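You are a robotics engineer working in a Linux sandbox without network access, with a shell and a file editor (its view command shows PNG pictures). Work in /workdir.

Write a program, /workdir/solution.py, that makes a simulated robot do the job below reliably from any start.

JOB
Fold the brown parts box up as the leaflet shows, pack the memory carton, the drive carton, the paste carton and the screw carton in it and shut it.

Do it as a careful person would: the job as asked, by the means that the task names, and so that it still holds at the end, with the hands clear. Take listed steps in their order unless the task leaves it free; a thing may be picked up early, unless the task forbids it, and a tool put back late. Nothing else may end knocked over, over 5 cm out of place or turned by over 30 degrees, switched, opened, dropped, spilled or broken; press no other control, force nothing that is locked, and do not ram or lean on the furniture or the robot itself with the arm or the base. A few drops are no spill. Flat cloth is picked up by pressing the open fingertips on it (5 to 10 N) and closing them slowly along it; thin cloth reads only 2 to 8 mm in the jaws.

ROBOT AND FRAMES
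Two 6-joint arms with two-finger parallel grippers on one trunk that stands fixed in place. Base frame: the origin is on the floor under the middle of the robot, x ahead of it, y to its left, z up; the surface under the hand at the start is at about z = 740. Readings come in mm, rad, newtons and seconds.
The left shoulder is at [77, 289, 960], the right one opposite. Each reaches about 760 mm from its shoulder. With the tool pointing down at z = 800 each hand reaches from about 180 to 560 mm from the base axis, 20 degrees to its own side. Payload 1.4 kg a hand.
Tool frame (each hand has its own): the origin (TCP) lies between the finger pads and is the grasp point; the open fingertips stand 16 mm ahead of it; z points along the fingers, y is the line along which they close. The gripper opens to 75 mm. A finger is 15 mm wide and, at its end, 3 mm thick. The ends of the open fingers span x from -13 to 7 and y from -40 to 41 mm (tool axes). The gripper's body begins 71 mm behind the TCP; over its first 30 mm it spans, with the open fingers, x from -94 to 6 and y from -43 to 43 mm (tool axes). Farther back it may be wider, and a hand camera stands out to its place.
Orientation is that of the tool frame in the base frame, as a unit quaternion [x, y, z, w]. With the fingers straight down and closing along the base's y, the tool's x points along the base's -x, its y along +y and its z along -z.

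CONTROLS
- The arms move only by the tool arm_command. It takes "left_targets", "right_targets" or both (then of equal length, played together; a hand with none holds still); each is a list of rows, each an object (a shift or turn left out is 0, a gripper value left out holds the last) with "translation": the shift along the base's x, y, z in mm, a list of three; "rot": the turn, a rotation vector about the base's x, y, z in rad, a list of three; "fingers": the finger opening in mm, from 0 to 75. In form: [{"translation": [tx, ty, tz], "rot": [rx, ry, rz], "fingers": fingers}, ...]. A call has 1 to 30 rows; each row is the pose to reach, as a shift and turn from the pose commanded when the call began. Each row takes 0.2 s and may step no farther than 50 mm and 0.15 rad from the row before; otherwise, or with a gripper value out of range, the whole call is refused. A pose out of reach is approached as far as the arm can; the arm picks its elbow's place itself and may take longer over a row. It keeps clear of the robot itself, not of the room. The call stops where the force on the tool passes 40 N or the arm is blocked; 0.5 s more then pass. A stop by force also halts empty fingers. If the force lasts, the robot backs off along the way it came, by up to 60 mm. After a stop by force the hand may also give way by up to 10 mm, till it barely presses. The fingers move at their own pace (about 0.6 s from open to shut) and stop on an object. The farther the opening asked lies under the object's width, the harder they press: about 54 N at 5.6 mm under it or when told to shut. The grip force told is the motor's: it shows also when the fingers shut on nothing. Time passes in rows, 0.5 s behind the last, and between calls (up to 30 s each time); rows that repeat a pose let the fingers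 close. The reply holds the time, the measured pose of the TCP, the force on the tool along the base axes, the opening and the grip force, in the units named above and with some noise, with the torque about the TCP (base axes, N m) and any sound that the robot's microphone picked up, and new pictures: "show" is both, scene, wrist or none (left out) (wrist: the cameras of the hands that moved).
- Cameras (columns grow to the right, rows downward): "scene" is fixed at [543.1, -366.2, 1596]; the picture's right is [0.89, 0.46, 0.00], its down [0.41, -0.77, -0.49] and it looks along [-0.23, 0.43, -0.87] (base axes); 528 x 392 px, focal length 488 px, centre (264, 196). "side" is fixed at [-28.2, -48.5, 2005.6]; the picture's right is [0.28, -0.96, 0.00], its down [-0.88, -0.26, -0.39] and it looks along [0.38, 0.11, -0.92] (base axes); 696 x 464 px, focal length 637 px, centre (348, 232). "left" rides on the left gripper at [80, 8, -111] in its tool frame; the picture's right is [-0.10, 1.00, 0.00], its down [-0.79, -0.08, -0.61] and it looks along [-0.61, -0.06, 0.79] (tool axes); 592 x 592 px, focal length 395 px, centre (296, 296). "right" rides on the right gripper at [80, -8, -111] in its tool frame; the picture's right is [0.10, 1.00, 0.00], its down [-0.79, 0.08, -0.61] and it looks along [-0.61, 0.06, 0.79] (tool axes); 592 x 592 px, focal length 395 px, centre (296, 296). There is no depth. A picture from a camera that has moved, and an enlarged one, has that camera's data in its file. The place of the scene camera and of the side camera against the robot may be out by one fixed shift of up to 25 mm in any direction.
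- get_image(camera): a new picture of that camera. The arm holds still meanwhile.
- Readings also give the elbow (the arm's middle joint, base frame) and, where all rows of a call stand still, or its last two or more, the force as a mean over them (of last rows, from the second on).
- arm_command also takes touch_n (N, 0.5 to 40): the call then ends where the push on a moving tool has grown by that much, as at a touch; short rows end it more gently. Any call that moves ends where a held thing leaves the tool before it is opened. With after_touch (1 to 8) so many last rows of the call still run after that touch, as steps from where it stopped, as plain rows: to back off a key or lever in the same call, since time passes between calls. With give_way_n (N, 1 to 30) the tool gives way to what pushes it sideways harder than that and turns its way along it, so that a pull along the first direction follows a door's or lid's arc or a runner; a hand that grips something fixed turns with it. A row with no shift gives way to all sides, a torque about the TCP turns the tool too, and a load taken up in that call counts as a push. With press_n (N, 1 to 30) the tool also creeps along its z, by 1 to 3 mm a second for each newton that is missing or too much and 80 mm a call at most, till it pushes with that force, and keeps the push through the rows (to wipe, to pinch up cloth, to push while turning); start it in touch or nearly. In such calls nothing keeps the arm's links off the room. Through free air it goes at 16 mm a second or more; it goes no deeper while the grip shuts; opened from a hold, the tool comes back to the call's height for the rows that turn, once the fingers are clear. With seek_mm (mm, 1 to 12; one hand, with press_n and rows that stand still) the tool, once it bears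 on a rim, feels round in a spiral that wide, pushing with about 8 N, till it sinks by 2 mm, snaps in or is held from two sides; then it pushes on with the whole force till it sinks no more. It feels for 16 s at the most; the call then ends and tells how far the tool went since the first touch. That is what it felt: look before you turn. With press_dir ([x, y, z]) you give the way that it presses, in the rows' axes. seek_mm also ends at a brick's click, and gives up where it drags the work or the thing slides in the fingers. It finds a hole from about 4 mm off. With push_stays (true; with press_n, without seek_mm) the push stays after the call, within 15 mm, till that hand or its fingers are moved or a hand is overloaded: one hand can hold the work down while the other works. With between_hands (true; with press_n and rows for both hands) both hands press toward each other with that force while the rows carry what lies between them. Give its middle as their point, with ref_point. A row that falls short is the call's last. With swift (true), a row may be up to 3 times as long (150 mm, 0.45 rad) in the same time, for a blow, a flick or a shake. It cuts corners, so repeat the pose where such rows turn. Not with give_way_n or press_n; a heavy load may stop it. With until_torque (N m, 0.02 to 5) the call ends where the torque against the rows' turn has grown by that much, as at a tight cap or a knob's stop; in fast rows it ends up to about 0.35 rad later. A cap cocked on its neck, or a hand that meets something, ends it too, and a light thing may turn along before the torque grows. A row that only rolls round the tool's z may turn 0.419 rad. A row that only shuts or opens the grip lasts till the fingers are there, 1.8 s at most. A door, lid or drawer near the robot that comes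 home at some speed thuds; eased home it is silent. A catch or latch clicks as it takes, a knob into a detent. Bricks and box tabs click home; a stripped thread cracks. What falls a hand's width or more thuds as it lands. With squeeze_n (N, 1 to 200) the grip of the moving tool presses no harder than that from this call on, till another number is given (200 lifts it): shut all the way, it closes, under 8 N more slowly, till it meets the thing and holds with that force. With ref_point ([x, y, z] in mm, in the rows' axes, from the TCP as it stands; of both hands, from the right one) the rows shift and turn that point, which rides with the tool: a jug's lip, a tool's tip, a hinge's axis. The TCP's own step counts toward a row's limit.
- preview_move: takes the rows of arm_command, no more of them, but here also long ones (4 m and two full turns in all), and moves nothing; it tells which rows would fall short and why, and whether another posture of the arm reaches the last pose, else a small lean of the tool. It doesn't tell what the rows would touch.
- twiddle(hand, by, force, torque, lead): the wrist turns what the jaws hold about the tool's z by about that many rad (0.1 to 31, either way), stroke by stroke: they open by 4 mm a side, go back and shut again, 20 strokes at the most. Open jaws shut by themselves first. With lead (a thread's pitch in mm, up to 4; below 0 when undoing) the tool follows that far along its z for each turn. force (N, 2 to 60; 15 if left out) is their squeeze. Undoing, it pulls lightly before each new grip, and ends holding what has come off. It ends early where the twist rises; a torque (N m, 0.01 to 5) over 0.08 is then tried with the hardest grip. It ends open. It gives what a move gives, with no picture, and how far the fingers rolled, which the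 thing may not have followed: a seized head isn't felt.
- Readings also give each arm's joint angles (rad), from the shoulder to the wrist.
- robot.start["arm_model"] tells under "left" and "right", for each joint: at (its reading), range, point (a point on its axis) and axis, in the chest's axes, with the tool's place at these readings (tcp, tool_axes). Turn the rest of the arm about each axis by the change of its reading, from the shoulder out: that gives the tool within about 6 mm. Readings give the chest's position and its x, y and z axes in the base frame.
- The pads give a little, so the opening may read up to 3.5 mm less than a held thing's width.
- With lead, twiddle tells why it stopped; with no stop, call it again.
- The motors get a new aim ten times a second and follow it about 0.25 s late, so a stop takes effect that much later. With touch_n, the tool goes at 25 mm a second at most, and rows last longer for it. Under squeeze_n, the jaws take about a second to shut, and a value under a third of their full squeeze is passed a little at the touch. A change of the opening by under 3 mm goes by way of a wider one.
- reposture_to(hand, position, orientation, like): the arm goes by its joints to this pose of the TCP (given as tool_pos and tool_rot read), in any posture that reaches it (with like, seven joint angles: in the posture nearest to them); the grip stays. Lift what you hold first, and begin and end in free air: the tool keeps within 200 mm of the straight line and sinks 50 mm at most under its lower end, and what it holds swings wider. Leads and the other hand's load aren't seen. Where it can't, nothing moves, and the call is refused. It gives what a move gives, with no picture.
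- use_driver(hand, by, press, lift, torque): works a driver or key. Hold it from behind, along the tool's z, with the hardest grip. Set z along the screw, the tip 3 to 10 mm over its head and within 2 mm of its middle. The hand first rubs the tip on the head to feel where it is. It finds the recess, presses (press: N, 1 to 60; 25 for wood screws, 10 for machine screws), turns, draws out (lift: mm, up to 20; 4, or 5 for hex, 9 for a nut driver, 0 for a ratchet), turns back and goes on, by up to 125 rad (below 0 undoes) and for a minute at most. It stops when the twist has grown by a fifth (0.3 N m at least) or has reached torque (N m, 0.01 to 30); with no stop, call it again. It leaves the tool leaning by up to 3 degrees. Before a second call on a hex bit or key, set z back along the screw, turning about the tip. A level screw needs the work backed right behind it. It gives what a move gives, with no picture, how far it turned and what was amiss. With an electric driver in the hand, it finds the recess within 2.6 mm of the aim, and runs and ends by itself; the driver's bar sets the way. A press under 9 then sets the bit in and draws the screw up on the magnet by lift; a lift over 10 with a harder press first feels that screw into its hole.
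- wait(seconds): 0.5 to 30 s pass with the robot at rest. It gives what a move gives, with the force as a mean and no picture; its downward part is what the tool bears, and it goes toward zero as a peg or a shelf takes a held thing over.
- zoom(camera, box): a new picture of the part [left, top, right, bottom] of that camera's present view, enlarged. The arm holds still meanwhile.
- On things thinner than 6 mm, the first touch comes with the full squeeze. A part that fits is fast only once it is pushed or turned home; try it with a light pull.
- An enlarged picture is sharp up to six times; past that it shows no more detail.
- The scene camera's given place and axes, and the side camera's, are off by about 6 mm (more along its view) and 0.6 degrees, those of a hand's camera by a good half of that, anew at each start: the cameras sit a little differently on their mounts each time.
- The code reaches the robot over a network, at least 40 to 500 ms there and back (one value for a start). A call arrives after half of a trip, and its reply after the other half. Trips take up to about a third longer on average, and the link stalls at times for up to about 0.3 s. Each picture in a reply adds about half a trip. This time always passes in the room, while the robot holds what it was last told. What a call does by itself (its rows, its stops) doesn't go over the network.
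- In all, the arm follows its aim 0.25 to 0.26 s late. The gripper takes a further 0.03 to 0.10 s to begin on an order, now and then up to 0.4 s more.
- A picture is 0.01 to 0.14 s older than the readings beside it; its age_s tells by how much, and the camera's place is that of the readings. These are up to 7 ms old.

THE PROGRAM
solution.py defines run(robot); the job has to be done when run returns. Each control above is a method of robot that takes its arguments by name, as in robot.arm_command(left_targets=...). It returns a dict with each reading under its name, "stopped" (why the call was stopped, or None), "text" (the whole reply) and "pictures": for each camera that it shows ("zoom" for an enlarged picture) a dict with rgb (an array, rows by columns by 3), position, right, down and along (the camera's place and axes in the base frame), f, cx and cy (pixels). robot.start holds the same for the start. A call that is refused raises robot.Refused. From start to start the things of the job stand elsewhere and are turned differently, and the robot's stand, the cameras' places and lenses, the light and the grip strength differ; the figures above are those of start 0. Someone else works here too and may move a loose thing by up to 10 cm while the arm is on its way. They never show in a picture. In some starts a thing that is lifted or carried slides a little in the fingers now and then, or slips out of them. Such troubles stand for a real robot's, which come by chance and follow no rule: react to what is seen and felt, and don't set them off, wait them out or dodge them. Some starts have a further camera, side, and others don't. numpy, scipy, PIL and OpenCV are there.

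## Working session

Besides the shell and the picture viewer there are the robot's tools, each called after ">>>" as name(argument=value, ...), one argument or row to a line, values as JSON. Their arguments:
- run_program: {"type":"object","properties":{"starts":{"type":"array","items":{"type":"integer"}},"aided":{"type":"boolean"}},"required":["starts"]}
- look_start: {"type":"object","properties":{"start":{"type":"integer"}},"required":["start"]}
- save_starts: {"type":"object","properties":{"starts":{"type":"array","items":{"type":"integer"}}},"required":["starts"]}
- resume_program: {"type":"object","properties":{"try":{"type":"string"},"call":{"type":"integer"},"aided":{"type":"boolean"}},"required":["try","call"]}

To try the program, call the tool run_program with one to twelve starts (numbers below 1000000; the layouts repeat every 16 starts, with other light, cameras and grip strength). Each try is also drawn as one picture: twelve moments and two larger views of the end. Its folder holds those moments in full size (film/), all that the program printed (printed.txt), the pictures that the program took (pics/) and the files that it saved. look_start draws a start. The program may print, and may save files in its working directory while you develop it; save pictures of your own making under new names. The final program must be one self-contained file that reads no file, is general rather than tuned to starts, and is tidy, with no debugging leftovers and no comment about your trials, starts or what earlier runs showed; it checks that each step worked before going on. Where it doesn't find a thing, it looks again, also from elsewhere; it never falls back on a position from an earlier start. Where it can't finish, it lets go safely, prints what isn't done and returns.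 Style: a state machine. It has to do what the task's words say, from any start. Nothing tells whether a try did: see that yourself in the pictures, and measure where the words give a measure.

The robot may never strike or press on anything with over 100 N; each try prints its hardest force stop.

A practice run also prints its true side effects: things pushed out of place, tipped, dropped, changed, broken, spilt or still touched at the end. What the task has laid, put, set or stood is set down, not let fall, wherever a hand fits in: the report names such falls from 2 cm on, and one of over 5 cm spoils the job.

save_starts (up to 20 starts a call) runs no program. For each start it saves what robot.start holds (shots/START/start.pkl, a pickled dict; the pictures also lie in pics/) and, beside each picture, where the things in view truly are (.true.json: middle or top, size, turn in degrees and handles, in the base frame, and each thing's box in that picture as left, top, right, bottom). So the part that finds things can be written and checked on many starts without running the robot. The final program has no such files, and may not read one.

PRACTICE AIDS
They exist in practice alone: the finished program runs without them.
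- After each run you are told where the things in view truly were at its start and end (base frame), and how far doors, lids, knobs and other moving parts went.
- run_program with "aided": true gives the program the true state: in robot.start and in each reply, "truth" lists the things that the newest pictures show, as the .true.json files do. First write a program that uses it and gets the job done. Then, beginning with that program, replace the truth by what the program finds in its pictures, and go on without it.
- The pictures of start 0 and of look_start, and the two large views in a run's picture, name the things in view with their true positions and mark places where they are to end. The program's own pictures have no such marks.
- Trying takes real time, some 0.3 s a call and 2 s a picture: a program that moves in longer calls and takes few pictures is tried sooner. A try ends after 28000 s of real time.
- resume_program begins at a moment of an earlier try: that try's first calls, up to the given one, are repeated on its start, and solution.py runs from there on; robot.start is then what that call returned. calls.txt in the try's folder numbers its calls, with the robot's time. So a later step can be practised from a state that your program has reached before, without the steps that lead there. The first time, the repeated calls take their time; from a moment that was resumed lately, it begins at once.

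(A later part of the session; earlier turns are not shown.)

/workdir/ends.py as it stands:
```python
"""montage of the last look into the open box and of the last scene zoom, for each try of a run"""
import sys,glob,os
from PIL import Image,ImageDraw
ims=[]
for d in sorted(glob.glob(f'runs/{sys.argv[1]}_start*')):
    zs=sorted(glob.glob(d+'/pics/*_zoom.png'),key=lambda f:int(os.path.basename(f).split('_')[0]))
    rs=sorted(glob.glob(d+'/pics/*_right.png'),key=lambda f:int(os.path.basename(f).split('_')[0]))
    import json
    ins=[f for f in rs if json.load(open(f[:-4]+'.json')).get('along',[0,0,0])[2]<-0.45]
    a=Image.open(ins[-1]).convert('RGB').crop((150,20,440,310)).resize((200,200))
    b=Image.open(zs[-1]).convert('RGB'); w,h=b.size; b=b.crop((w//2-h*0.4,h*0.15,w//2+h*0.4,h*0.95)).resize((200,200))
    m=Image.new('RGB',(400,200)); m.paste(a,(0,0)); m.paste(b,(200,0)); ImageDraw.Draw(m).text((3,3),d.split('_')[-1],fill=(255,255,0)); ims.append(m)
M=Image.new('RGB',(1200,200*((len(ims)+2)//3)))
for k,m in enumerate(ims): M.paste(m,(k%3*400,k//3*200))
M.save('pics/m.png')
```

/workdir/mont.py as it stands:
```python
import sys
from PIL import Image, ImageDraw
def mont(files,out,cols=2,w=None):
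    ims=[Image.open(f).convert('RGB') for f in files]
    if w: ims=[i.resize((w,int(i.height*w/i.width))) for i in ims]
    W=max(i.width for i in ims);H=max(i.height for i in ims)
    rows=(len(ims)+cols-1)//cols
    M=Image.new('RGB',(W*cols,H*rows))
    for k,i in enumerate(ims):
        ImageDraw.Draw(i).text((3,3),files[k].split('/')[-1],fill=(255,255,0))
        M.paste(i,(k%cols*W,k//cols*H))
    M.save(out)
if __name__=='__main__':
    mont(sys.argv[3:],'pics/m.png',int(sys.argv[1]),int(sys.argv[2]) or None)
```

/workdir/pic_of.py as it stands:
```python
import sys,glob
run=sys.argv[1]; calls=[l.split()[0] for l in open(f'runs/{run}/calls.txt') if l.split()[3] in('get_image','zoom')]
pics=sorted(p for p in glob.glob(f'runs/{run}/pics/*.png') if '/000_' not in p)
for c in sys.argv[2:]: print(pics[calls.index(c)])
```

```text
truly, parts that move: brown parts box left side turns from 90 (shut) to 0 (open) degrees: 0 at the start, 0 to 146.7 on the way, 89.3 at the end; brown parts box left front ear turns from 90 (shut) to 0 (open) degrees: -0 at the start, -27.9 to 154.3 on the way, 89.6 at the end; brown parts box left back ear turns from 90 (shut) to 0 (open) degrees: 0 at the start, -26.5 to 155.9 on the way, 89.6 at the end; brown parts box inner wall turns from 90 (shut) to 0 (open) degrees: -0 at the start, -0 to 105.4 on the way, 98.1 at the end; brown parts box front wall turns from 90 (shut) to 0 (open) degrees: -0 at the start, -0.3 to 90.5 on the way, 89.5 at the end; brown parts box wall top turns from 90 (shut) to 0 (open) degrees: -0 at the start, -0.1 to 98 on the way, 80.9 at the end; brown parts box back wall turns from 90 (shut) to 0 (open) degrees: -0 at the start, -0.5 to 90.5 on the way, 87.5 at the end; brown parts box left lid wing turns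 from 90 (shut) to 0 (open) degrees: 0 at the start, 0 to 166.7 on the way, 97.5 at the end
While trying to clear room for folding: the fingers missed the screw carton
The box is folded, packed and shut.

start 137: the program ran to its end; ended at 1295 s after 640 calls; force stops 1, the hardest at 40 N; side effects: none; picture: runs/088_start137/film.png
truly, at the start (base frame, mm): brown parts box middle [435.0, 215.0, 741.0], turned 8.0 degrees; memory carton middle [308.0, 13.0, 749.0], turned 118.0 degrees; brown parts box inside top [434.0, 217.0, 743.0], turned 8.0 degrees; drive carton middle [399.0, -25.0, 749.0], turned -86.0 degrees; paste carton middle [490.0, -35.0, 750.0], turned -128.0 degrees; screw carton middle [554.0, -127.0, 750.0], turned 116.0 degrees; thumb screw middle [333.0, -450.0, 789.0], turned -90.0 degrees; thumb screw middle [417.0, -450.0, 789.0], turned -90.0 degrees; black fan middle [375.0, -406.0, 775.0], turned -90.0 degrees; red shroud middle [375.0, -370.0, 787.0], turned -90.0 degrees; brown parts box left side middle [325.0, 200.0, 741.0], turned to 0.0 degrees (shut 90.0, open 0.0); graphics card middle [371.0, -367.0, 766.0], turned -90.0 degrees; black fan middle [375.0, -334.0, 775.0], turned -90.0 degrees; brown parts box left back ear middle [312.0, 295.0, 741.0], turned to 0.0 degrees (shut 90.0, open 0.0); brown parts box left front ear middle [338.0, 104.0, 741.0], turned to -0.0 degrees (shut 90.0, open 0.0); thumb screw middle [333.0, -290.0, 789.0], turned -90.0 degrees
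truly, at the end (base frame, mm): brown parts box middle [400.0, 59.0, 741.0], turned 0.0 degrees; memory carton middle [425.0, 85.0, 752.0], turned 1.0 degrees; brown parts box inside top [400.0, 61.0, 743.0], turned 0.0 degrees; drive carton middle [356.0, 90.0, 752.0], turned -90.0 degrees; paste carton middle [372.0, 33.0, 753.0], turned -179.0 degrees; screw carton middle [442.0, 28.0, 753.0], turned -90.0 degrees; brown parts box wall top middle [401.0, -9.0, 791.0], turned to 82.0 degrees (shut 90.0, open 0.0); brown parts box left front ear middle [343.0, -10.0, 766.0], turned to 89.6 degrees (shut 90.0, open 0.0); yellow tray middle [355.0, -180.0, 752.0], turned -90.0 degrees; brown parts box left back ear middle [341.0, 127.0, 766.0], turned to 89.6 degrees (shut 90.0, open 0.0); brown parts box front wall middle [401.0, -13.0, 766.0], turned to 89.5 degrees (shut 90.0, open 0.0); brown parts box inner wall middle [401.0, -6.0, 767.0], turned to 97.1 degrees (shut 90.0, open 0.0); thumb screw middle [333.0, -290.0, 789.0], turned -90.0 degrees; brown parts box lid flap middle [401.0, -1.0, 769.0], turned to 86.6 degrees (shut 90.0, open 0.0); brown parts box back wall middle [400.0, 132.0, 766.0], turned to 87.5 degrees (shut 90.0, open 0.0); brown parts box left lid wing middle [321.0, 63.0, 771.0], turned to 98.5 degrees (shut 90.0, open 0.0)
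truly, parts that move: brown parts box left side turns from 90 (shut) to 0 (open) degrees: 0 at the start, 0 to 147.1 on the way, 89.3 at the end; brown parts box left back ear turns from 90 (shut) to 0 (open) degrees: 0 at the start, -26.3 to 157.2 on the way, 89.6 at the end; brown parts box left front ear turns from 90 (shut) to 0 (open) degrees: -0 at the start, -29.5 to 153.9 on the way, 89.6 at the end; brown parts box back wall turns from 90 (shut) to 0 (open) degrees: -0 at the start, -0.5 to 90.5 on the way, 87.5 at the end; brown parts box front wall turns from 90 (shut) to 0 (open) degrees: -0 at the start, -0.2 to 90.5 on the way, 89.5 at the end; brown parts box wall top turns from 90 (shut) to 0 (open) degrees: -0 at the start, -0.1 to 97.8 on the way, 82 at the end; brown parts box left lid wing turns from 90 (shut) to 0 (open) degrees: 0 at the start, 0 to 167.9 on the way, 98.5 at the end; brown parts box right side turns from 90 (shut) to 0 (open) degrees: 0 at the start, 0 to 148.5 on the way, 89.3 at the end
While trying to loosen the left lid wing: a move of the left hand was cut short
The box is folded, packed and shut.

start 138: the program ran to its end; ended at 1261 s after 626 calls; force stops 0; side effects: none; picture: runs/088_start138/film.png
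truly, at the start (base frame, mm): brown parts box middle [424.0, 255.0, 741.0], turned 21.0 degrees; memory carton middle [305.0, -34.0, 749.0], turned 63.0 degrees; brown parts box inside top [424.0, 257.0, 743.0], turned 21.0 degrees; drive carton middle [414.0, -43.0, 749.0], turned -150.0 degrees; paste carton middle [578.0, 6.0, 750.0], turned -7.0 degrees; screw carton middle [347.0, 51.0, 750.0], turned 163.0 degrees; thumb screw middle [417.0, -450.0, 789.0], turned -90.0 degrees; thumb screw middle [333.0, -450.0, 789.0], turned -90.0 degrees; black fan middle [375.0, -406.0, 775.0], turned -90.0 degrees; red shroud middle [375.0, -370.0, 787.0], turned -90.0 degrees; black fan middle [375.0, -334.0, 775.0], turned -90.0 degrees; graphics card middle [371.0, -367.0, 766.0], turned -90.0 degrees; brown parts box left side middle [320.0, 216.0, 741.0], turned to 0.0 degrees (shut 90.0, open 0.0); thumb screw middle [417.0, -290.0, 789.0], turned -90.0 degrees; brown parts box left back ear middle [286.0, 305.0, 741.0], turned to 0.0 degrees (shut 90.0, open 0.0); thumb screw middle [333.0, -290.0, 789.0], turned -90.0 degrees
truly, at the end (base frame, mm): brown parts box middle [395.0, 60.0, 741.0], turned 0.0 degrees; memory carton middle [420.0, 86.0, 752.0], turned 0.0 degrees; brown parts box inside top [395.0, 61.0, 743.0], turned 0.0 degrees; drive carton middle [351.0, 88.0, 752.0], turned -89.0 degrees; paste carton middle [369.0, 33.0, 753.0], turned 0.0 degrees; screw carton middle [436.0, 34.0, 753.0], turned -89.0 degrees; brown parts box wall top middle [395.0, -9.0, 791.0], turned to 80.7 degrees (shut 90.0, open 0.0); brown parts box left front ear middle [338.0, -9.0, 766.0], turned to 89.6 degrees (shut 90.0, open 0.0); yellow tray middle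 [355.0, -180.0, 752.0], turned -90.0 degrees; brown parts box left back ear middle [336.0, 128.0, 766.0], turned to 89.6 degrees (shut 90.0, open 0.0); brown parts box front wall middle [395.0, -12.0, 766.0], turned to 89.5 degrees (shut 90.0, open 0.0); brown parts box lid flap middle [395.0, -1.0, 770.0], turned to 86.9 degrees (shut 90.0, open 0.0); brown parts box inner wall middle [395.0, -5.0, 767.0], turned to 98.3 degrees (shut 90.0, open 0.0); thumb screw middle [333.0, -290.0, 789.0], turned -90.0 degrees; brown parts box back wall middle [395.0, 132.0, 766.0], turned to 87.5 degrees (shut 90.0, open 0.0); brown parts box lid middle [395.0, 67.0, 790.0], turned to 92.8 degrees (shut 90.0, open 0.0)
truly, parts that move: brown parts box left side turns from 90 (shut) to 0 (open) degrees: 0 at the start, 0 to 147.2 on the way, 89.3 at the end; brown parts box left back ear turns from 90 (shut) to 0 (open) degrees: 0 at the start, -26.2 to 155.6 on the way, 89.6 at the end; brown parts box back wall turns from 90 (shut) to 0 (open) degrees: -0 at the start, -1 to 90.5 on the way, 87.5 at the end; brown parts box left front ear turns from 90 (shut) to 0 (open) degrees: -0 at the start, -29.8 to 153.1 on the way, 89.6 at the end; brown parts box front wall turns from 90 (shut) to 0 (open) degrees: -0 at the start, -0.2 to 90.5 on the way, 89.5 at the end; brown parts box left lid wing turns from 90 (shut) to 0 (open) degrees: 0 at the start, 0 to 163.4 on the way, 95.9 at the end; brown parts box wall top turns from 90 (shut) to 0 (open) degrees: -0 at the start, -0.1 to 98 on the way, 80.7 at the end; brown parts box right side turns from 90 (shut) to 0 (open) degrees: 0 at the start, 0 to 147.2 on the way, 89.3 at the end
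The box is folded, packed and shut.

start 139: the program ran to its end; ended at 1190 s after 593 calls; force stops 0; side effects: none; picture: runs/088_start139/film.png
truly, at the start (base frame, mm): brown parts box middle [494.0, 171.0, 741.0], turned -18.0 degrees; memory carton middle [544.0, -105.0, 749.0], turned -84.0 degrees; brown parts box inside top [494.0, 173.0, 743.0], turned -18.0 degrees; drive carton middle [639.0, -176.0, 749.0], turned 64.0 degrees; paste carton middle [438.0, -109.0, 750.0], turned -60.0 degrees; screw carton middle [626.0, -19.0, 750.0], turned 151.0 degrees; brown parts box left front ear middle [357.0, 113.0, 741.0], turned to -0.0 degrees (shut 90.0, open 0.0); brown parts box left side middle [388.0, 206.0, 741.0], turned to -0.0 degrees (shut 90.0, open 0.0); thumb screw middle [433.0, -390.0, 789.0], turned -90.0 degrees; brown parts box front wall middle [463.0, 80.0, 741.0], turned to -0.0 degrees (shut 90.0, open 0.0); brown parts box wall top middle [454.0, 53.0, 741.0], turned to -0.0 degrees (shut 90.0, open 0.0); brown parts box inner wall middle [446.0, 27.0, 741.0], turned to -0.0 degrees (shut 90.0, open 0.0); thumb screw middle [433.0, -550.0, 789.0], turned -90.0 degrees; brown parts box left back ear middle [418.0, 297.0, 741.0], turned to 0.0 degrees (shut 90.0, open 0.0); red shroud middle [475.0, -470.0, 787.0], turned -90.0 degrees; black fan middle [475.0, -434.0, 775.0], turned -90.0 degrees
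truly, at the end (base frame, mm): brown parts box middle [433.0, 55.0, 741.0], turned 0.0 degrees; memory carton middle [460.0, 80.0, 752.0], turned -179.0 degrees; brown parts box inside top [433.0, 56.0, 743.0], turned 0.0 degrees; drive carton middle [392.0, 85.0, 752.0], turned 90.0 degrees; paste carton middle [407.0, 26.0, 753.0], turned 1.0 degrees; screw carton middle [477.0, 24.0, 753.0], turned -91.0 degrees; brown parts box wall top middle [433.0, -14.0, 791.0], turned to 80.7 degrees (shut 90.0, open 0.0); brown parts box left front ear middle [376.0, -14.0, 766.0], turned to 89.6 degrees (shut 90.0, open 0.0); brown parts box left back ear middle [373.0, 123.0, 766.0], turned to 89.6 degrees (shut 90.0, open 0.0); brown parts box front wall middle [433.0, -17.0, 766.0], turned to 89.5 degrees (shut 90.0, open 0.0); brown parts box lid flap middle [433.0, -5.0, 770.0], turned to 87.0 degrees (shut 90.0, open 0.0); brown parts box inner wall middle [433.0, -10.0, 767.0], turned to 98.4 degrees (shut 90.0, open 0.0); brown parts box left lid wing middle [353.0, 58.0, 772.0], turned to 97.8 degrees (shut 90.0, open 0.0); brown parts box left side middle [346.0, 54.0, 766.0], turned to 89.2 degrees (shut 90.0, open 0.0); brown parts box back wall middle [433.0, 127.0, 766.0], turned to 87.5 degrees (shut 90.0, open 0.0); brown parts box lid middle [433.0, 62.0, 790.0], turned to 92.6 degrees (shut 90.0, open 0.0)
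truly, parts that move: brown parts box left front ear turns from 90 (shut) to 0 (open) degrees: -0 at the start, -29.7 to 152.3 on the way, 89.6 at the end; brown parts box left side turns from 90 (shut) to 0 (open) degrees: -0 at the start, -0 to 147.1 on the way, 89.2 at the end; brown parts box front wall turns from 90 (shut) to 0 (open) degrees: -0 at the start, -0.3 to 90.4 on the way, 89.5 at the end; brown parts box wall top turns from 90 (shut) to 0 (open) degrees: -0 at the start, -0.1 to 97.6 on the way, 80.7 at the end; brown parts box inner wall turns from 90 (shut) to 0 (open) degrees: -0 at the start, -0 to 107.4 on the way, 98.4 at the end; brown parts box left back ear turns from 90 (shut) to 0 (open) degrees: 0 at the start, -26.5 to 157 on the way, 89.6 at the end; brown parts box back wall turns from 90 (shut) to 0 (open) degrees: -0 at the start, -0.4 to 90.5 on the way, 87.5 at the end; brown parts box right front ear turns from 90 (shut) to 0 (open) degrees: -0 at the start, -39.6 to 156.9 on the way, 89.6 at the end
The box is folded, packed and shut.

start 143: the program ran to its end; ended at 1118 s after 560 calls; force stops 0; side effects: none; picture: runs/088_start143/film.png
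truly, at the start (base frame, mm): brown parts box middle [495.0, 183.0, 741.0], turned 3.0 degrees; memory carton middle [369.0, -131.0, 749.0], turned 78.0 degrees; brown parts box inside top [495.0, 185.0, 743.0], turned 3.0 degrees; drive carton middle [493.0, -156.0, 749.0], turned -139.0 degrees; paste carton middle [485.0, -64.0, 750.0], turned 121.0 degrees; screw carton middle [690.0, -90.0, 750.0], turned 40.0 degrees; brown parts box left side middle [384.0, 178.0, 741.0], turned to 0.0 degrees (shut 90.0, open 0.0); brown parts box left front ear middle [389.0, 80.0, 741.0], turned to -0.0 degrees (shut 90.0, open 0.0); brown parts box left back ear middle [379.0, 273.0, 741.0], turned to 0.0 degrees (shut 90.0, open 0.0); brown parts box front wall middle [499.0, 87.0, 741.0], turned to -0.0 degrees (shut 90.0, open 0.0); brown parts box wall top middle [501.0, 59.0, 741.0], turned to -0.0 degrees (shut 90.0, open 0.0); brown parts box back wall middle [490.0, 279.0, 741.0], turned to -0.0 degrees (shut 90.0, open 0.0); yellow tray middle [405.0, -280.0, 752.0], turned -90.0 degrees; brown parts box inner wall middle [502.0, 32.0, 741.0], turned to -0.0 degrees (shut 90.0, open 0.0); brown parts box left lid wing middle [385.0, 368.0, 741.0], turned to 0.0 degrees (shut 90.0, open 0.0); brown parts box right side middle [606.0, 189.0, 741.0], turned to 0.0 degrees (shut 90.0, open 0.0)
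truly, at the end (base frame, mm): brown parts box middle [434.0, 52.0, 741.0], turned 0.0 degrees; memory carton middle [462.0, 78.0, 752.0], turned 0.0 degrees; drive carton middle [395.0, 81.0, 752.0], turned -91.0 degrees; paste carton middle [408.0, 26.0, 753.0], turned 180.0 degrees; screw carton middle [476.0, 24.0, 753.0], turned 89.0 degrees; brown parts box wall top middle [433.0, -17.0, 791.0], turned to 80.8 degrees (shut 90.0, open 0.0); brown parts box left front ear middle [376.0, -16.0, 766.0], turned to 89.6 degrees (shut 90.0, open 0.0); brown parts box left back ear middle [375.0, 121.0, 766.0], turned to 89.7 degrees (shut 90.0, open 0.0); brown parts box front wall middle [433.0, -20.0, 766.0], turned to 89.5 degrees (shut 90.0, open 0.0); brown parts box inner wall middle [434.0, -13.0, 767.0], turned to 98.3 degrees (shut 90.0, open 0.0); brown parts box lid flap middle [434.0, -8.0, 768.0], turned to 86.3 degrees (shut 90.0, open 0.0); brown parts box left lid wing middle [354.0, 57.0, 771.0], turned to 97.2 degrees (shut 90.0, open 0.0); brown parts box left side middle [347.0, 52.0, 766.0], turned to 89.4 degrees (shut 90.0, open 0.0); brown parts box back wall middle [434.0, 125.0, 766.0], turned to 87.5 degrees (shut 90.0, open 0.0); brown parts box lid middle [434.0, 59.0, 789.0], turned to 93.4 degrees (shut 90.0, open 0.0); brown parts box right front ear middle [491.0, -17.0, 766.0], turned to 89.6 degrees (shut 90.0, open 0.0)
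truly, parts that move: brown parts box left side turns from 90 (shut) to 0 (open) degrees: 0 at the start, 0 to 147.1 on the way, 89.4 at the end; brown parts box left front ear turns from 90 (shut) to 0 (open) degrees: -0 at the start, -29.6 to 153.5 on the way, 89.6 at the end; brown parts box left back ear turns from 90 (shut) to 0 (open) degrees: 0 at the start, -26.1 to 157.7 on the way, 89.7 at the end; brown parts box front wall turns from 90 (shut) to 0 (open) degrees: -0 at the start, -0.2 to 90.5 on the way, 89.5 at the end; brown parts box wall top turns from 90 (shut) to 0 (open) degrees: -0 at the start, -0 to 98.1 on the way, 80.8 at the end; brown parts box back wall turns from 90 (shut) to 0 (open) degrees: -0 at the start, -0.2 to 90.5 on the way, 87.5 at the end; brown parts box inner wall turns from 90 (shut) to 0 (open) degrees: -0 at the start, -0 to 103.1 on the way, 98.3 at the end; brown parts box left lid wing turns from 90 (shut) to 0 (open) degrees: 0 at the start, 0 to 165.7 on the way, 97.2 at the end
The box is folded, packed and shut.

start 147: the program ran to its end; ended at 1150 s after 550 calls; force stops 0; side effects: none; picture: runs/088_start147/film.png
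truly, at the start (base frame, mm): brown parts box middle [459.0, 149.0, 741.0], turned -1.0 degrees; memory carton middle [562.0, -151.0, 749.0], turned 95.0 degrees; brown parts box inside top [459.0, 151.0, 743.0], turned -1.0 degrees; drive carton middle [674.0, -203.0, 749.0], turned 27.0 degrees; paste carton middle [597.0, -272.0, 750.0], turned 3.0 degrees; screw carton middle [416.0, -141.0, 750.0], turned 48.0 degrees; brown parts box left side middle [347.0, 151.0, 741.0], turned to -0.0 degrees (shut 90.0, open 0.0); brown parts box left front ear middle [346.0, 53.0, 741.0], turned to -0.0 degrees (shut 90.0, open 0.0); thumb screw middle [433.0, -440.0, 789.0], turned -90.0 degrees; brown parts box left back ear middle [349.0, 247.0, 741.0], turned to 0.0 degrees (shut 90.0, open 0.0); brown parts box front wall middle [457.0, 53.0, 741.0], turned to -0.0 degrees (shut 90.0, open 0.0); thumb screw middle [433.0, -600.0, 789.0], turned -90.0 degrees; brown parts box wall top middle [457.0, 25.0, 741.0], turned to -0.0 degrees (shut 90.0, open 0.0); brown parts box inner wall middle [457.0, -2.0, 741.0], turned to 0.0 degrees (shut 90.0, open 0.0); red shroud middle [475.0, -520.0, 787.0], turned -90.0 degrees; black fan middle [475.0, -484.0, 775.0], turned -90.0 degrees
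truly, at the end (base frame, mm): brown parts box middle [440.0, 57.0, 741.0], turned 0.0 degrees; memory carton middle [470.0, 81.0, 752.0], turned 1.0 degrees; drive carton middle [402.0, 85.0, 752.0], turned 90.0 degrees; paste carton middle [412.0, 30.0, 753.0], turned 0.0 degrees; screw carton middle [484.0, 29.0, 753.0], turned 90.0 degrees; brown parts box wall top middle [441.0, -11.0, 791.0], turned to 80.0 degrees (shut 90.0, open 0.0); brown parts box left back ear middle [381.0, 125.0, 766.0], turned to 89.5 degrees (shut 90.0, open 0.0); brown parts box lid flap middle [441.0, -3.0, 772.0], turned to 87.5 degrees (shut 90.0, open 0.0); brown parts box front wall middle [441.0, -15.0, 766.0], turned to 89.5 degrees (shut 90.0, open 0.0); brown parts box inner wall middle [441.0, -8.0, 768.0], turned to 99.0 degrees (shut 90.0, open 0.0); brown parts box left lid wing middle [360.0, 61.0, 773.0], turned to 96.5 degrees (shut 90.0, open 0.0); brown parts box left side middle [354.0, 57.0, 766.0], turned to 89.2 degrees (shut 90.0, open 0.0); brown parts box back wall middle [440.0, 130.0, 766.0], turned to 87.4 degrees (shut 90.0, open 0.0); brown parts box lid middle [440.0, 64.0, 791.0], turned to 92.0 degrees (shut 90.0, open 0.0); brown parts box right front ear middle [498.0, -11.0, 766.0], turned to 89.6 degrees (shut 90.0, open 0.0); brown parts box right back ear middle [499.0, 126.0, 766.0], turned to 89.5 degrees (shut 90.0, open 0.0)
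truly, parts that move: brown parts box left side turns from 90 (shut) to 0 (open) degrees: -0 at the start, -0 to 147.5 on the way, 89.2 at the end; brown parts box left front ear turns from 90 (shut) to 0 (open) degrees: -0 at the start, -31.3 to 151.7 on the way, 89.6 at the end; brown parts box left back ear turns from 90 (shut) to 0 (open) degrees: 0 at the start, -28.4 to 158.1 on the way, 89.5 at the end; brown parts box front wall turns from 90 (shut) to 0 (open) degrees: -0 at the start, -0.2 to 90.5 on the way, 89.5 at the end; brown parts box wall top turns from 90 (shut) to 0 (open) degrees: -0 at the start, -0 to 98.1 on the way, 80 at the end; brown parts box inner wall turns from 90 (shut) to 0 (open) degrees: 0 at the start, 0 to 110 on the way, 99 at the end; brown parts box back wall turns from 90 (shut) to 0 (open) degrees: -0 at the start, -0.5 to 90.6 on the way, 87.4 at the end; brown parts box left lid wing turns from 90 (shut) to 0 (open) degrees: 0 at the start, 0 to 164.6 on the way, 96.5 at the end
The box is folded, packed and shut.

start 150: the program ran to its end; ended at 1221 s after 654 calls; force stops 0; side effects: none; picture: runs/088_start150/film.png
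truly, at the start (base frame, mm): brown parts box middle [504.0, 215.0, 741.0], turned -1.0 degrees; memory carton middle [578.0, -2.0, 749.0], turned -85.0 degrees; brown parts box inside top [504.0, 217.0, 743.0], turned -1.0 degrees; drive carton middle [429.0, -104.0, 749.0], turned 42.0 degrees; paste carton middle [681.0, -44.0, 750.0], turned 170.0 degrees; screw carton middle [702.0, -162.0, 750.0], turned 10.0 degrees; thumb screw middle [433.0, -500.0, 789.0], turned -90.0 degrees; black fan middle [475.0, -456.0, 775.0], turned -90.0 degrees; red shroud middle [475.0, -420.0, 787.0], turned -90.0 degrees; thumb screw middle [517.0, -500.0, 789.0], turned -90.0 degrees; thumb screw middle [433.0, -340.0, 789.0], turned -90.0 degrees; black fan middle [475.0, -384.0, 775.0], turned -90.0 degrees; graphics card middle [471.0, -417.0, 766.0], turned -90.0 degrees; thumb screw middle [517.0, -340.0, 789.0], turned -90.0 degrees; brown parts box left side middle [393.0, 217.0, 741.0], turned to 0.0 degrees (shut 90.0, open 0.0); brown parts box left front ear middle [391.0, 120.0, 741.0], turned to -0.0 degrees (shut 90.0, open 0.0)
truly, at the end (base frame, mm): brown parts box middle [436.0, 56.0, 741.0], turned 0.0 degrees; memory carton middle [468.0, 80.0, 752.0], turned -180.0 degrees; brown parts box inside top [436.0, 58.0, 743.0], turned 0.0 degrees; drive carton middle [396.0, 82.0, 752.0], turned 88.0 degrees; paste carton middle [507.0, -61.0, 750.0], turned -8.0 degrees; screw carton middle [480.0, -87.0, 763.0], turned 28.0 degrees; brown parts box lid flap middle [435.0, 261.0, 883.0], turned to 54.2 degrees (shut 90.0, open 0.0); brown parts box left lid wing middle [356.0, 204.0, 834.0], turned to 98.0 degrees (shut 90.0, open 0.0); brown parts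 box lid middle [435.0, 214.0, 818.0], turned to 1.9 degrees (shut 90.0, open 0.0); brown parts box wall top middle [436.0, -12.0, 791.0], turned to 78.9 degrees (shut 90.0, open 0.0); brown parts box left front ear middle [378.0, -12.0, 767.0], turned to 89.6 degrees (shut 90.0, open 0.0); brown parts box right lid wing middle [514.0, 205.0, 834.0], turned to 100.0 degrees (shut 90.0, open 0.0); brown parts box left back ear middle [376.0, 124.0, 767.0], turned to 90.4 degrees (shut 90.0, open 0.0); brown parts box front wall middle [436.0, -16.0, 766.0], turned to 89.5 degrees (shut 90.0, open 0.0); brown parts box inner wall middle [436.0, -8.0, 768.0], turned to 100.1 degrees (shut 90.0, open 0.0); brown parts box left side middle [349.0, 56.0, 766.0], turned to 88.8 degrees (shut 90.0, open 0.0)
truly, parts that move: brown parts box left side turns from 90 (shut) to 0 (open) degrees: 0 at the start, 0 to 147 on the way, 88.8 at the end; brown parts box left front ear turns from 90 (shut) to 0 (open) degrees: -0 at the start, -29 to 152 on the way, 89.6 at the end; brown parts box left back ear turns from 90 (shut) to 0 (open) degrees: 0 at the start, -26.2 to 158 on the way, 90.4 at the end; brown parts box front wall turns from 90 (shut) to 0 (open) degrees: -0 at the start, -0.3 to 90.5 on the way, 89.5 at the end; brown parts box wall top turns from 90 (shut) to 0 (open) degrees: -0 at the start, -0 to 98 on the way, 78.9 at the end; brown parts box inner wall turns from 90 (shut) to 0 (open) degrees: -0 at the start, -0 to 110.4 on the way, 100.1 at the end; brown parts box left lid wing turns from 90 (shut) to 0 (open) degrees: 0 at the start, 0 to 166.1 on the way, 98 at the end; brown parts box back wall turns from 90 (shut) to 0 (open) degrees: -0 at the start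, -0.8 to 90.5 on the way, 40.4 at the end
While trying to pack the paste carton: the paste carton isn't where it was put
While trying to pack the paste carton: the paste carton isn't where it was put
While trying to pack the paste carton: the fingers came down on something by the screw carton
While trying to pack the paste carton: there is no way to get at the paste carton
While trying to pack the paste carton: there is no way to get at the paste carton
While trying to pack the paste carton: there is no way to get at the paste carton
While trying to pack the paste carton: there is no way to get at the paste carton
While trying to pack the paste carton: there is no way to get at the paste carton
While trying to pack the paste carton: there is no way to get at the paste carton
While trying to pack the paste carton: there is no way to get at the paste carton
Not done: pack the paste carton, pack the screw carton, see that all is in, shut the lid

start 151: the program ran to its end; ended at 1515 s after 668 calls; force stops 0; side effects: none; picture: runs/088_start151/film.png
truly, at the start (base frame, mm): brown parts box middle [470.0, 292.0, 741.0], turned -2.0 degrees; memory carton middle [410.0, -62.0, 749.0], turned 116.0 degrees; brown parts box inside top [470.0, 294.0, 743.0], turned -2.0 degrees; drive carton middle [405.0, 80.0, 749.0], turned 30.0 degrees; paste carton middle [587.0, 46.0, 750.0], turned 2.0 degrees; screw carton middle [567.0, -95.0, 750.0], turned 63.0 degrees; thumb screw middle [383.0, -450.0, 789.0], turned -90.0 degrees; thumb screw middle [467.0, -450.0, 789.0], turned -90.0 degrees; black fan middle [425.0, -406.0, 775.0], turned -90.0 degrees; red shroud middle [425.0, -370.0, 787.0], turned -90.0 degrees; brown parts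 box left front ear middle [355.0, 199.0, 741.0], turned to -0.0 degrees (shut 90.0, open 0.0); graphics card middle [421.0, -367.0, 766.0], turned -90.0 degrees; black fan middle [425.0, -334.0, 775.0], turned -90.0 degrees; thumb screw middle [383.0, -290.0, 789.0], turned -90.0 degrees; brown parts box left side middle [359.0, 297.0, 741.0], turned to 0.0 degrees (shut 90.0, open 0.0); thumb screw middle [467.0, -290.0, 789.0], turned -90.0 degrees
truly, at the end (base frame, mm): brown parts box middle [436.0, 52.0, 741.0], turned -1.0 degrees; memory carton middle [465.0, 77.0, 752.0], turned -1.0 degrees; paste carton middle [408.0, 26.0, 756.0], turned -1.0 degrees; screw carton middle [481.0, 23.0, 753.0], turned 89.0 degrees; brown parts box wall top middle [436.0, -17.0, 791.0], turned to 81.1 degrees (shut 90.0, open 0.0); brown parts box left front ear middle [378.0, -16.0, 766.0], turned to 89.6 degrees (shut 90.0, open 0.0); yellow tray middle [405.0, -180.0, 752.0], turned -90.0 degrees; thumb screw middle [383.0, -290.0, 789.0], turned -90.0 degrees; brown parts box left back ear middle [378.0, 121.0, 766.0], turned to 89.6 degrees (shut 90.0, open 0.0); brown parts box front wall middle [436.0, -20.0, 766.0], turned to 89.5 degrees (shut 90.0, open 0.0); brown parts box lid flap middle [436.0, -8.0, 770.0], turned to 87.0 degrees (shut 90.0, open 0.0); brown parts box inner wall middle [436.0, -13.0, 767.0], turned to 97.9 degrees (shut 90.0, open 0.0); brown parts box left lid wing middle [357.0, 57.0, 772.0], turned to 97.0 degrees (shut 90.0, open 0.0); brown parts box left side middle [350.0, 53.0, 766.0], turned to 89.3 degrees (shut 90.0, open 0.0); brown parts box back wall middle [437.0, 125.0, 766.0], turned to 87.5 degrees (shut 90.0, open 0.0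); brown parts box lid middle [436.0, 59.0, 790.0], turned to 92.6 degrees (shut 90.0, open 0.0)
truly, parts that move: brown parts box left front ear turns from 90 (shut) to 0 (open) degrees: -0 at the start, -29.6 to 150.5 on the way, 89.6 at the end; brown parts box left side turns from 90 (shut) to 0 (open) degrees: 0 at the start, 0 to 147.1 on the way, 89.3 at the end; brown parts box front wall turns from 90 (shut) to 0 (open) degrees: -0 at the start, -0.2 to 90.4 on the way, 89.5 at the end; brown parts box wall top turns from 90 (shut) to 0 (open) degrees: -0 at the start, -0.1 to 97.8 on the way, 81.1 at the end; brown parts box inner wall turns from 90 (shut) to 0 (open) degrees: -0 at the start, -0 to 109.1 on the way, 97.9 at the end; brown parts box left back ear turns from 90 (shut) to 0 (open) degrees: 0 at the start, -26.4 to 158 on the way, 89.6 at the end; brown parts box back wall turns from 90 (shut) to 0 (open) degrees: -0 at the start, -0.9 to 90.6 on the way, 87.5 at the end; brown parts box left lid wing turns from 90 (shut) to 0 (open) degrees: 0 at the start, 0 to 164.9 on the way, 97 at the end
While trying to clear room for folding: the paste carton isn't where it was put
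While trying to pack the paste carton: the fingers missed the paste carton
The box is folded, packed and shut.

start 152: the program ran to its end; ended at 1295 s after 577 calls; force stops 0; side effects: none; picture: runs/088_start152/film.png
truly, at the start (base frame, mm): brown parts box middle [384.0, 212.0, 741.0], turned 9.0 degrees; memory carton middle [315.0, -81.0, 749.0], turned -108.0 degrees; brown parts box inside top [383.0, 214.0, 743.0], turned 9.0 degrees; drive carton middle [380.0, -93.0, 749.0], turned -90.0 degrees; paste carton middle [539.0, -138.0, 750.0], turned 107.0 degrees; screw carton middle [519.0, -1.0, 750.0], turned -93.0 degrees; brown parts box left side middle [274.0, 194.0, 741.0], turned to 0.0 degrees (shut 90.0, open 0.0); yellow tray middle [355.0, -230.0, 752.0], turned -90.0 degrees; brown parts box left front ear middle [290.0, 98.0, 741.0], turned to -0.0 degrees (shut 90.0, open 0.0); brown parts box front wall middle [399.0, 117.0, 741.0], turned to -0.0 degrees (shut 90.0, open 0.0); brown parts box left back ear middle [259.0, 288.0, 741.0], turned to 0.0 degrees (shut 90.0, open 0.0); brown parts box wall top middle [404.0, 90.0, 741.0], turned to -0.0 degrees (shut 90.0, open 0.0); thumb screw middle [333.0, -340.0, 789.0], turned -90.0 degrees; brown parts box inner wall middle [409.0, 62.0, 741.0], turned to -0.0 degrees (shut 90.0, open 0.0); cracked fan middle [465.0, -235.0, 747.0], turned -82.0 degrees; brown parts box back wall middle [368.0, 307.0, 741.0], turned to -0.0 degrees (shut 90.0, open 0.0)
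truly, at the end (base frame, mm): brown parts box middle [396.0, 55.0, 741.0], turned 0.0 degrees; memory carton middle [424.0, 81.0, 752.0], turned 180.0 degrees; brown parts box inside top [396.0, 56.0, 743.0], turned 0.0 degrees; drive carton middle [355.0, 85.0, 752.0], turned -91.0 degrees; screw carton middle [439.0, 27.0, 753.0], turned -90.0 degrees; brown parts box wall top middle [395.0, -14.0, 791.0], turned to 80.3 degrees (shut 90.0, open 0.0); brown parts box left front ear middle [338.0, -13.0, 766.0], turned to 89.6 degrees (shut 90.0, open 0.0); brown parts box left back ear middle [337.0, 123.0, 766.0], turned to 89.6 degrees (shut 90.0, open 0.0); brown parts box front wall middle [395.0, -17.0, 766.0], turned to 89.5 degrees (shut 90.0, open 0.0); brown parts box lid flap middle [395.0, -6.0, 770.0], turned to 87.0 degrees (shut 90.0, open 0.0); brown parts box inner wall middle [395.0, -10.0, 768.0], turned to 98.8 degrees (shut 90.0, open 0.0); brown parts box back wall middle [396.0, 127.0, 766.0], turned to 87.5 degrees (shut 90.0, open 0.0); yellow tray middle [355.0, -230.0, 752.0], turned -90.0 degrees; brown parts box lid middle [396.0, 62.0, 790.0], turned to 92.7 degrees (shut 90.0, open 0.0); brown parts box left lid wing middle [316.0, 59.0, 772.0], turned to 96.3 degrees (shut 90.0, open 0.0); brown parts box left side middle [309.0, 55.0, 766.0], turned to 89.2 degrees (shut 90.0, open 0.0)
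truly, parts that move: brown parts box left side turns from 90 (shut) to 0 (open) degrees: 0 at the start, 0 to 147 on the way, 89.2 at the end; brown parts box left front ear turns from 90 (shut) to 0 (open) degrees: -0 at the start, -29.1 to 153.5 on the way, 89.6 at the end; brown parts box front wall turns from 90 (shut) to 0 (open) degrees: -0 at the start, -0.2 to 90.5 on the way, 89.5 at the end; brown parts box left back ear turns from 90 (shut) to 0 (open) degrees: 0 at the start, -26.8 to 156.1 on the way, 89.6 at the end; brown parts box wall top turns from 90 (shut) to 0 (open) degrees: -0 at the start, -0.1 to 98.2 on the way, 80.3 at the end; brown parts box inner wall turns from 90 (shut) to 0 (open) degrees: -0 at the start, -0 to 105.5 on the way, 98.8 at the end; brown parts box back wall turns from 90 (shut) to 0 (open) degrees: -0 at the start, -0.2 to 90.5 on the way, 87.5 at the end; brown parts box left lid wing turns from 90 (shut) to 0 (open) degrees: 0 at the start, 0 to 163.9 on the way, 96.3 at the end
The box is folded, packed and shut.

start 153: the program ran to its end; ended at 1219 s after 612 calls; force stops 0; side effects: none; picture: runs/088_start153/film.png
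truly, at the start (base frame, mm): brown parts box middle [435.0, 215.0, 741.0], turned 8.0 degrees; memory carton middle [308.0, 13.0, 749.0], turned 118.0 degrees; brown parts box inside top [434.0, 217.0, 743.0], turned 8.0 degrees; drive carton middle [399.0, -25.0, 749.0], turned -86.0 degrees; paste carton middle [490.0, -35.0, 750.0], turned -128.0 degrees; screw carton middle [554.0, -127.0, 750.0], turned 116.0 degrees; thumb screw middle [333.0, -450.0, 789.0], turned -90.0 degrees; thumb screw middle [417.0, -450.0, 789.0], turned -90.0 degrees; black fan middle [375.0, -406.0, 775.0], turned -90.0 degrees; red shroud middle [375.0, -370.0, 787.0], turned -90.0 degrees; graphics card middle [371.0, -367.0, 766.0], turned -90.0 degrees; black fan middle [375.0, -334.0, 775.0], turned -90.0 degrees; thumb screw middle [333.0, -290.0, 789.0], turned -90.0 degrees; thumb screw middle [417.0, -290.0, 789.0], turned -90.0 degrees; brown parts box left side middle [325.0, 200.0, 741.0], turned to 0.0 degrees (shut 90.0, open 0.0); brown parts box left front ear middle [338.0, 104.0, 741.0], turned to -0.0 degrees (shut 90.0, open 0.0)
truly, at the end (base frame, mm): brown parts box middle [396.0, 59.0, 741.0], turned 0.0 degrees; memory carton middle [422.0, 83.0, 752.0], turned 180.0 degrees; brown parts box inside top [396.0, 61.0, 743.0], turned 0.0 degrees; drive carton middle [353.0, 88.0, 752.0], turned -90.0 degrees; paste carton middle [371.0, 33.0, 753.0], turned -180.0 degrees; screw carton middle [439.0, 28.0, 753.0], turned -90.0 degrees; brown parts box wall top middle [396.0, -9.0, 791.0], turned to 81.5 degrees (shut 90.0, open 0.0); brown parts box left front ear middle [338.0, -9.0, 766.0], turned to 89.6 degrees (shut 90.0, open 0.0); yellow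 tray middle [355.0, -180.0, 752.0], turned -90.0 degrees; brown parts box front wall middle [396.0, -13.0, 766.0], turned to 89.5 degrees (shut 90.0, open 0.0); brown parts box left back ear middle [336.0, 127.0, 766.0], turned to 89.6 degrees (shut 90.0, open 0.0); brown parts box lid flap middle [396.0, -1.0, 770.0], turned to 86.8 degrees (shut 90.0, open 0.0); brown parts box inner wall middle [396.0, -6.0, 767.0], turned to 97.6 degrees (shut 90.0, open 0.0); thumb screw middle [333.0, -290.0, 789.0], turned -90.0 degrees; brown parts box back wall middle [396.0, 132.0, 766.0], turned to 87.5 degrees (shut 90.0, open 0.0); brown parts box lid middle [396.0, 66.0, 790.0], turned to 92.8 degrees (shut 90.0, open 0.0)
truly, parts that move: brown parts box left side turns from 90 (shut) to 0 (open) degrees: 0 at the start, 0 to 147.3 on the way, 89.3 at the end; brown parts box left front ear turns from 90 (shut) to 0 (open) degrees: -0 at the start, -30.4 to 155.6 on the way, 89.6 at the end; brown parts box left back ear turns from 90 (shut) to 0 (open) degrees: 0 at the start, -26.5 to 156.1 on the way, 89.6 at the end; brown parts box front wall turns from 90 (shut) to 0 (open) degrees: -0 at the start, -0.2 to 90.4 on the way, 89.5 at the end; brown parts box back wall turns from 90 (shut) to 0 (open) degrees: -0 at the start, -0.6 to 90.5 on the way, 87.5 at the end; brown parts box left lid wing turns from 90 (shut) to 0 (open) degrees: 0 at the start, 0 to 165.8 on the way, 97.3 at the end; brown parts box wall top turns from 90 (shut) to 0 (open) degrees: -0 at the start, -0.1 to 97.7 on the way, 81.5 at the end; brown parts box right side turns from 90 (shut) to 0 (open) degrees: 0 at the start, 0 to 148.3 on the way, 89.3 at the end
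The box is folded, packed and shut.
```

```bash
cd /workdir; python3 ends.py 088; cp pics/m.png pics/e088.png; for s in 150; do echo "== $s"; awk '{c=substr($4,1,1); if(c=="g")printf " g%d",$1; else if(c=="z")printf " Z\n"; else printf "%s",(c=="a"?".":c)}' runs/088_start$s/calls.txt | tail -19 | head -13; done
```

```text
== 150
. g412.......w.... g425 g426 Z
. g429......... g439 g440 Z
. g443. g445. g447. g449. g451. g453 g454 Z
. g457........... g469. g471 g472 Z
. g475........... g487. g489 g490 Z
. g493........ g502. g504 g505 Z
. g508. g510. g512. g514. g516. g518........ g527. g529 g530 Z
. g533. g535. g537. g539. g541. g543......... g553. g555 g556 Z
. g559........... g571. g573 g574 Z
. g577........... g589. g591 g592 Z
. g595........... g607. g609 g610 Z
. g613...... g620 g621 Z
. g624. g626. g628. g630. g632. g634 g635 Z
```

View /workdir/pics/e088.png

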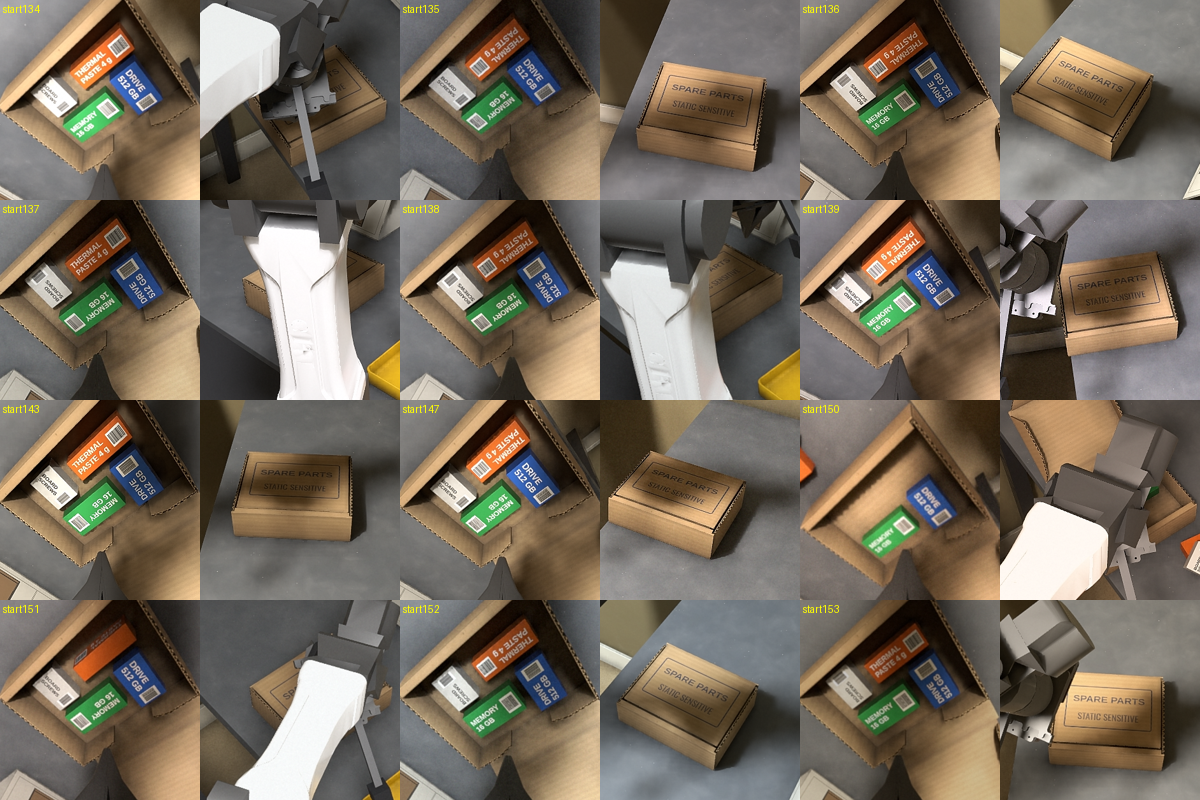

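```bash
cd /workdir && python3 mont.py 5 260 $(python3 pic_of.py 088_start150 493 502 512 518 527 535 543 553 559 571 577 589 595 607 613)
```

```text
(no output)
```

View /workdir/pics/m.png

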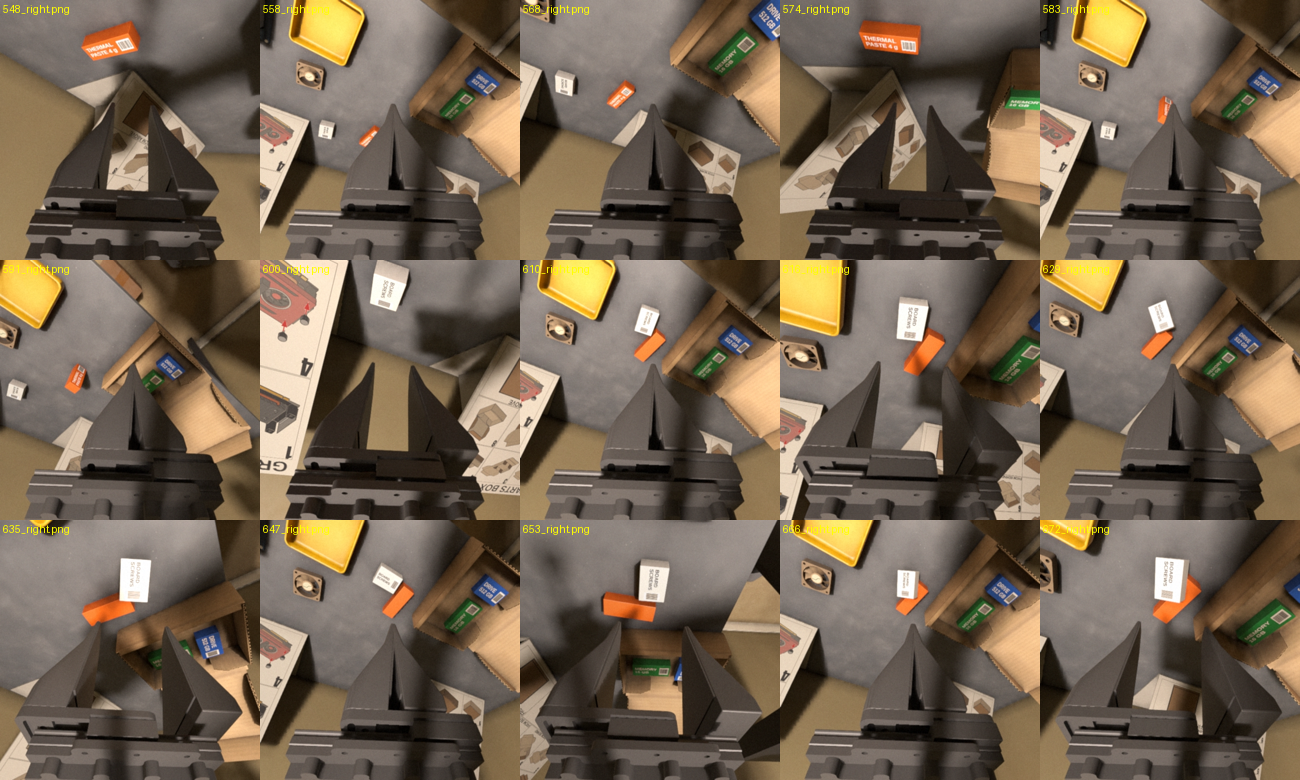

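```bash
cd /workdir && cat lib.py | cut -c1-200 | head -30; cat runs/088_start150/pics/548_right.json | tr -d ' \n' | cut -c1-400; echo; awk '{c=substr($4,1,1); if(c=="g")printf " g%d",$1; else if(c=="z")printf " Z\n"; else printf "%s",(c=="a"?".":c)}' runs/088_start150/calls.txt | head -9
```

```text
import glob,pickle
for _f_ in sorted(glob.glob('/workdir/src/[a-z]_*.py'))+['/workdir/src/dev.py']: exec(compile(open(_f_).read().replace("open('log.txt','w')","__import__('sys').stdout"),_f_,'exec'))
def start(i): return pickle.load(open(f'/workdir/shots/{i}/start.pkl','rb'))
__all__=[k for k in globals() if not k.startswith('__')]
def job_at(run,n):
    globals()['STATE']=base64.b64encode(open(glob.glob(f'/workdir/runs/{run.replace("_","_start")}/state_{n}.pkl')[0],'rb').read())
    return load_state(type('S',(),dict(Refused=Exception))())
__all__.append('job_at')
{"position":[519.0,-150.4,917.4],"right":[-0.7675,0.602,-0.2206],"down":[-0.0048,0.3388,0.9409],"along":[0.6411,0.7231,-0.2571],"f":395.0,"cx":296.0,"cy":296.0,"age_s":0.033}

.. g3. g5. g7. g9. g11. g13. g15. g17. g19. g21. g23. g25. g27 g28 g29 g30 Z
. g33. g35. g37. g39. g41.. g44 g45 Z
. g48. g50........ g59. g61 g62 Z
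. g65...... g72 g73 Z
. g76...... g83 g84 Z
. g87. g89. g91. g93. g95. g97. g99. g101. g103. g105. g107. g109. g111. g113. g115 g116 g117 g118 Z
 g120 g121 Z
. g124....w... g133 g134 Z
. g137.......w... g149 g150 Z
```

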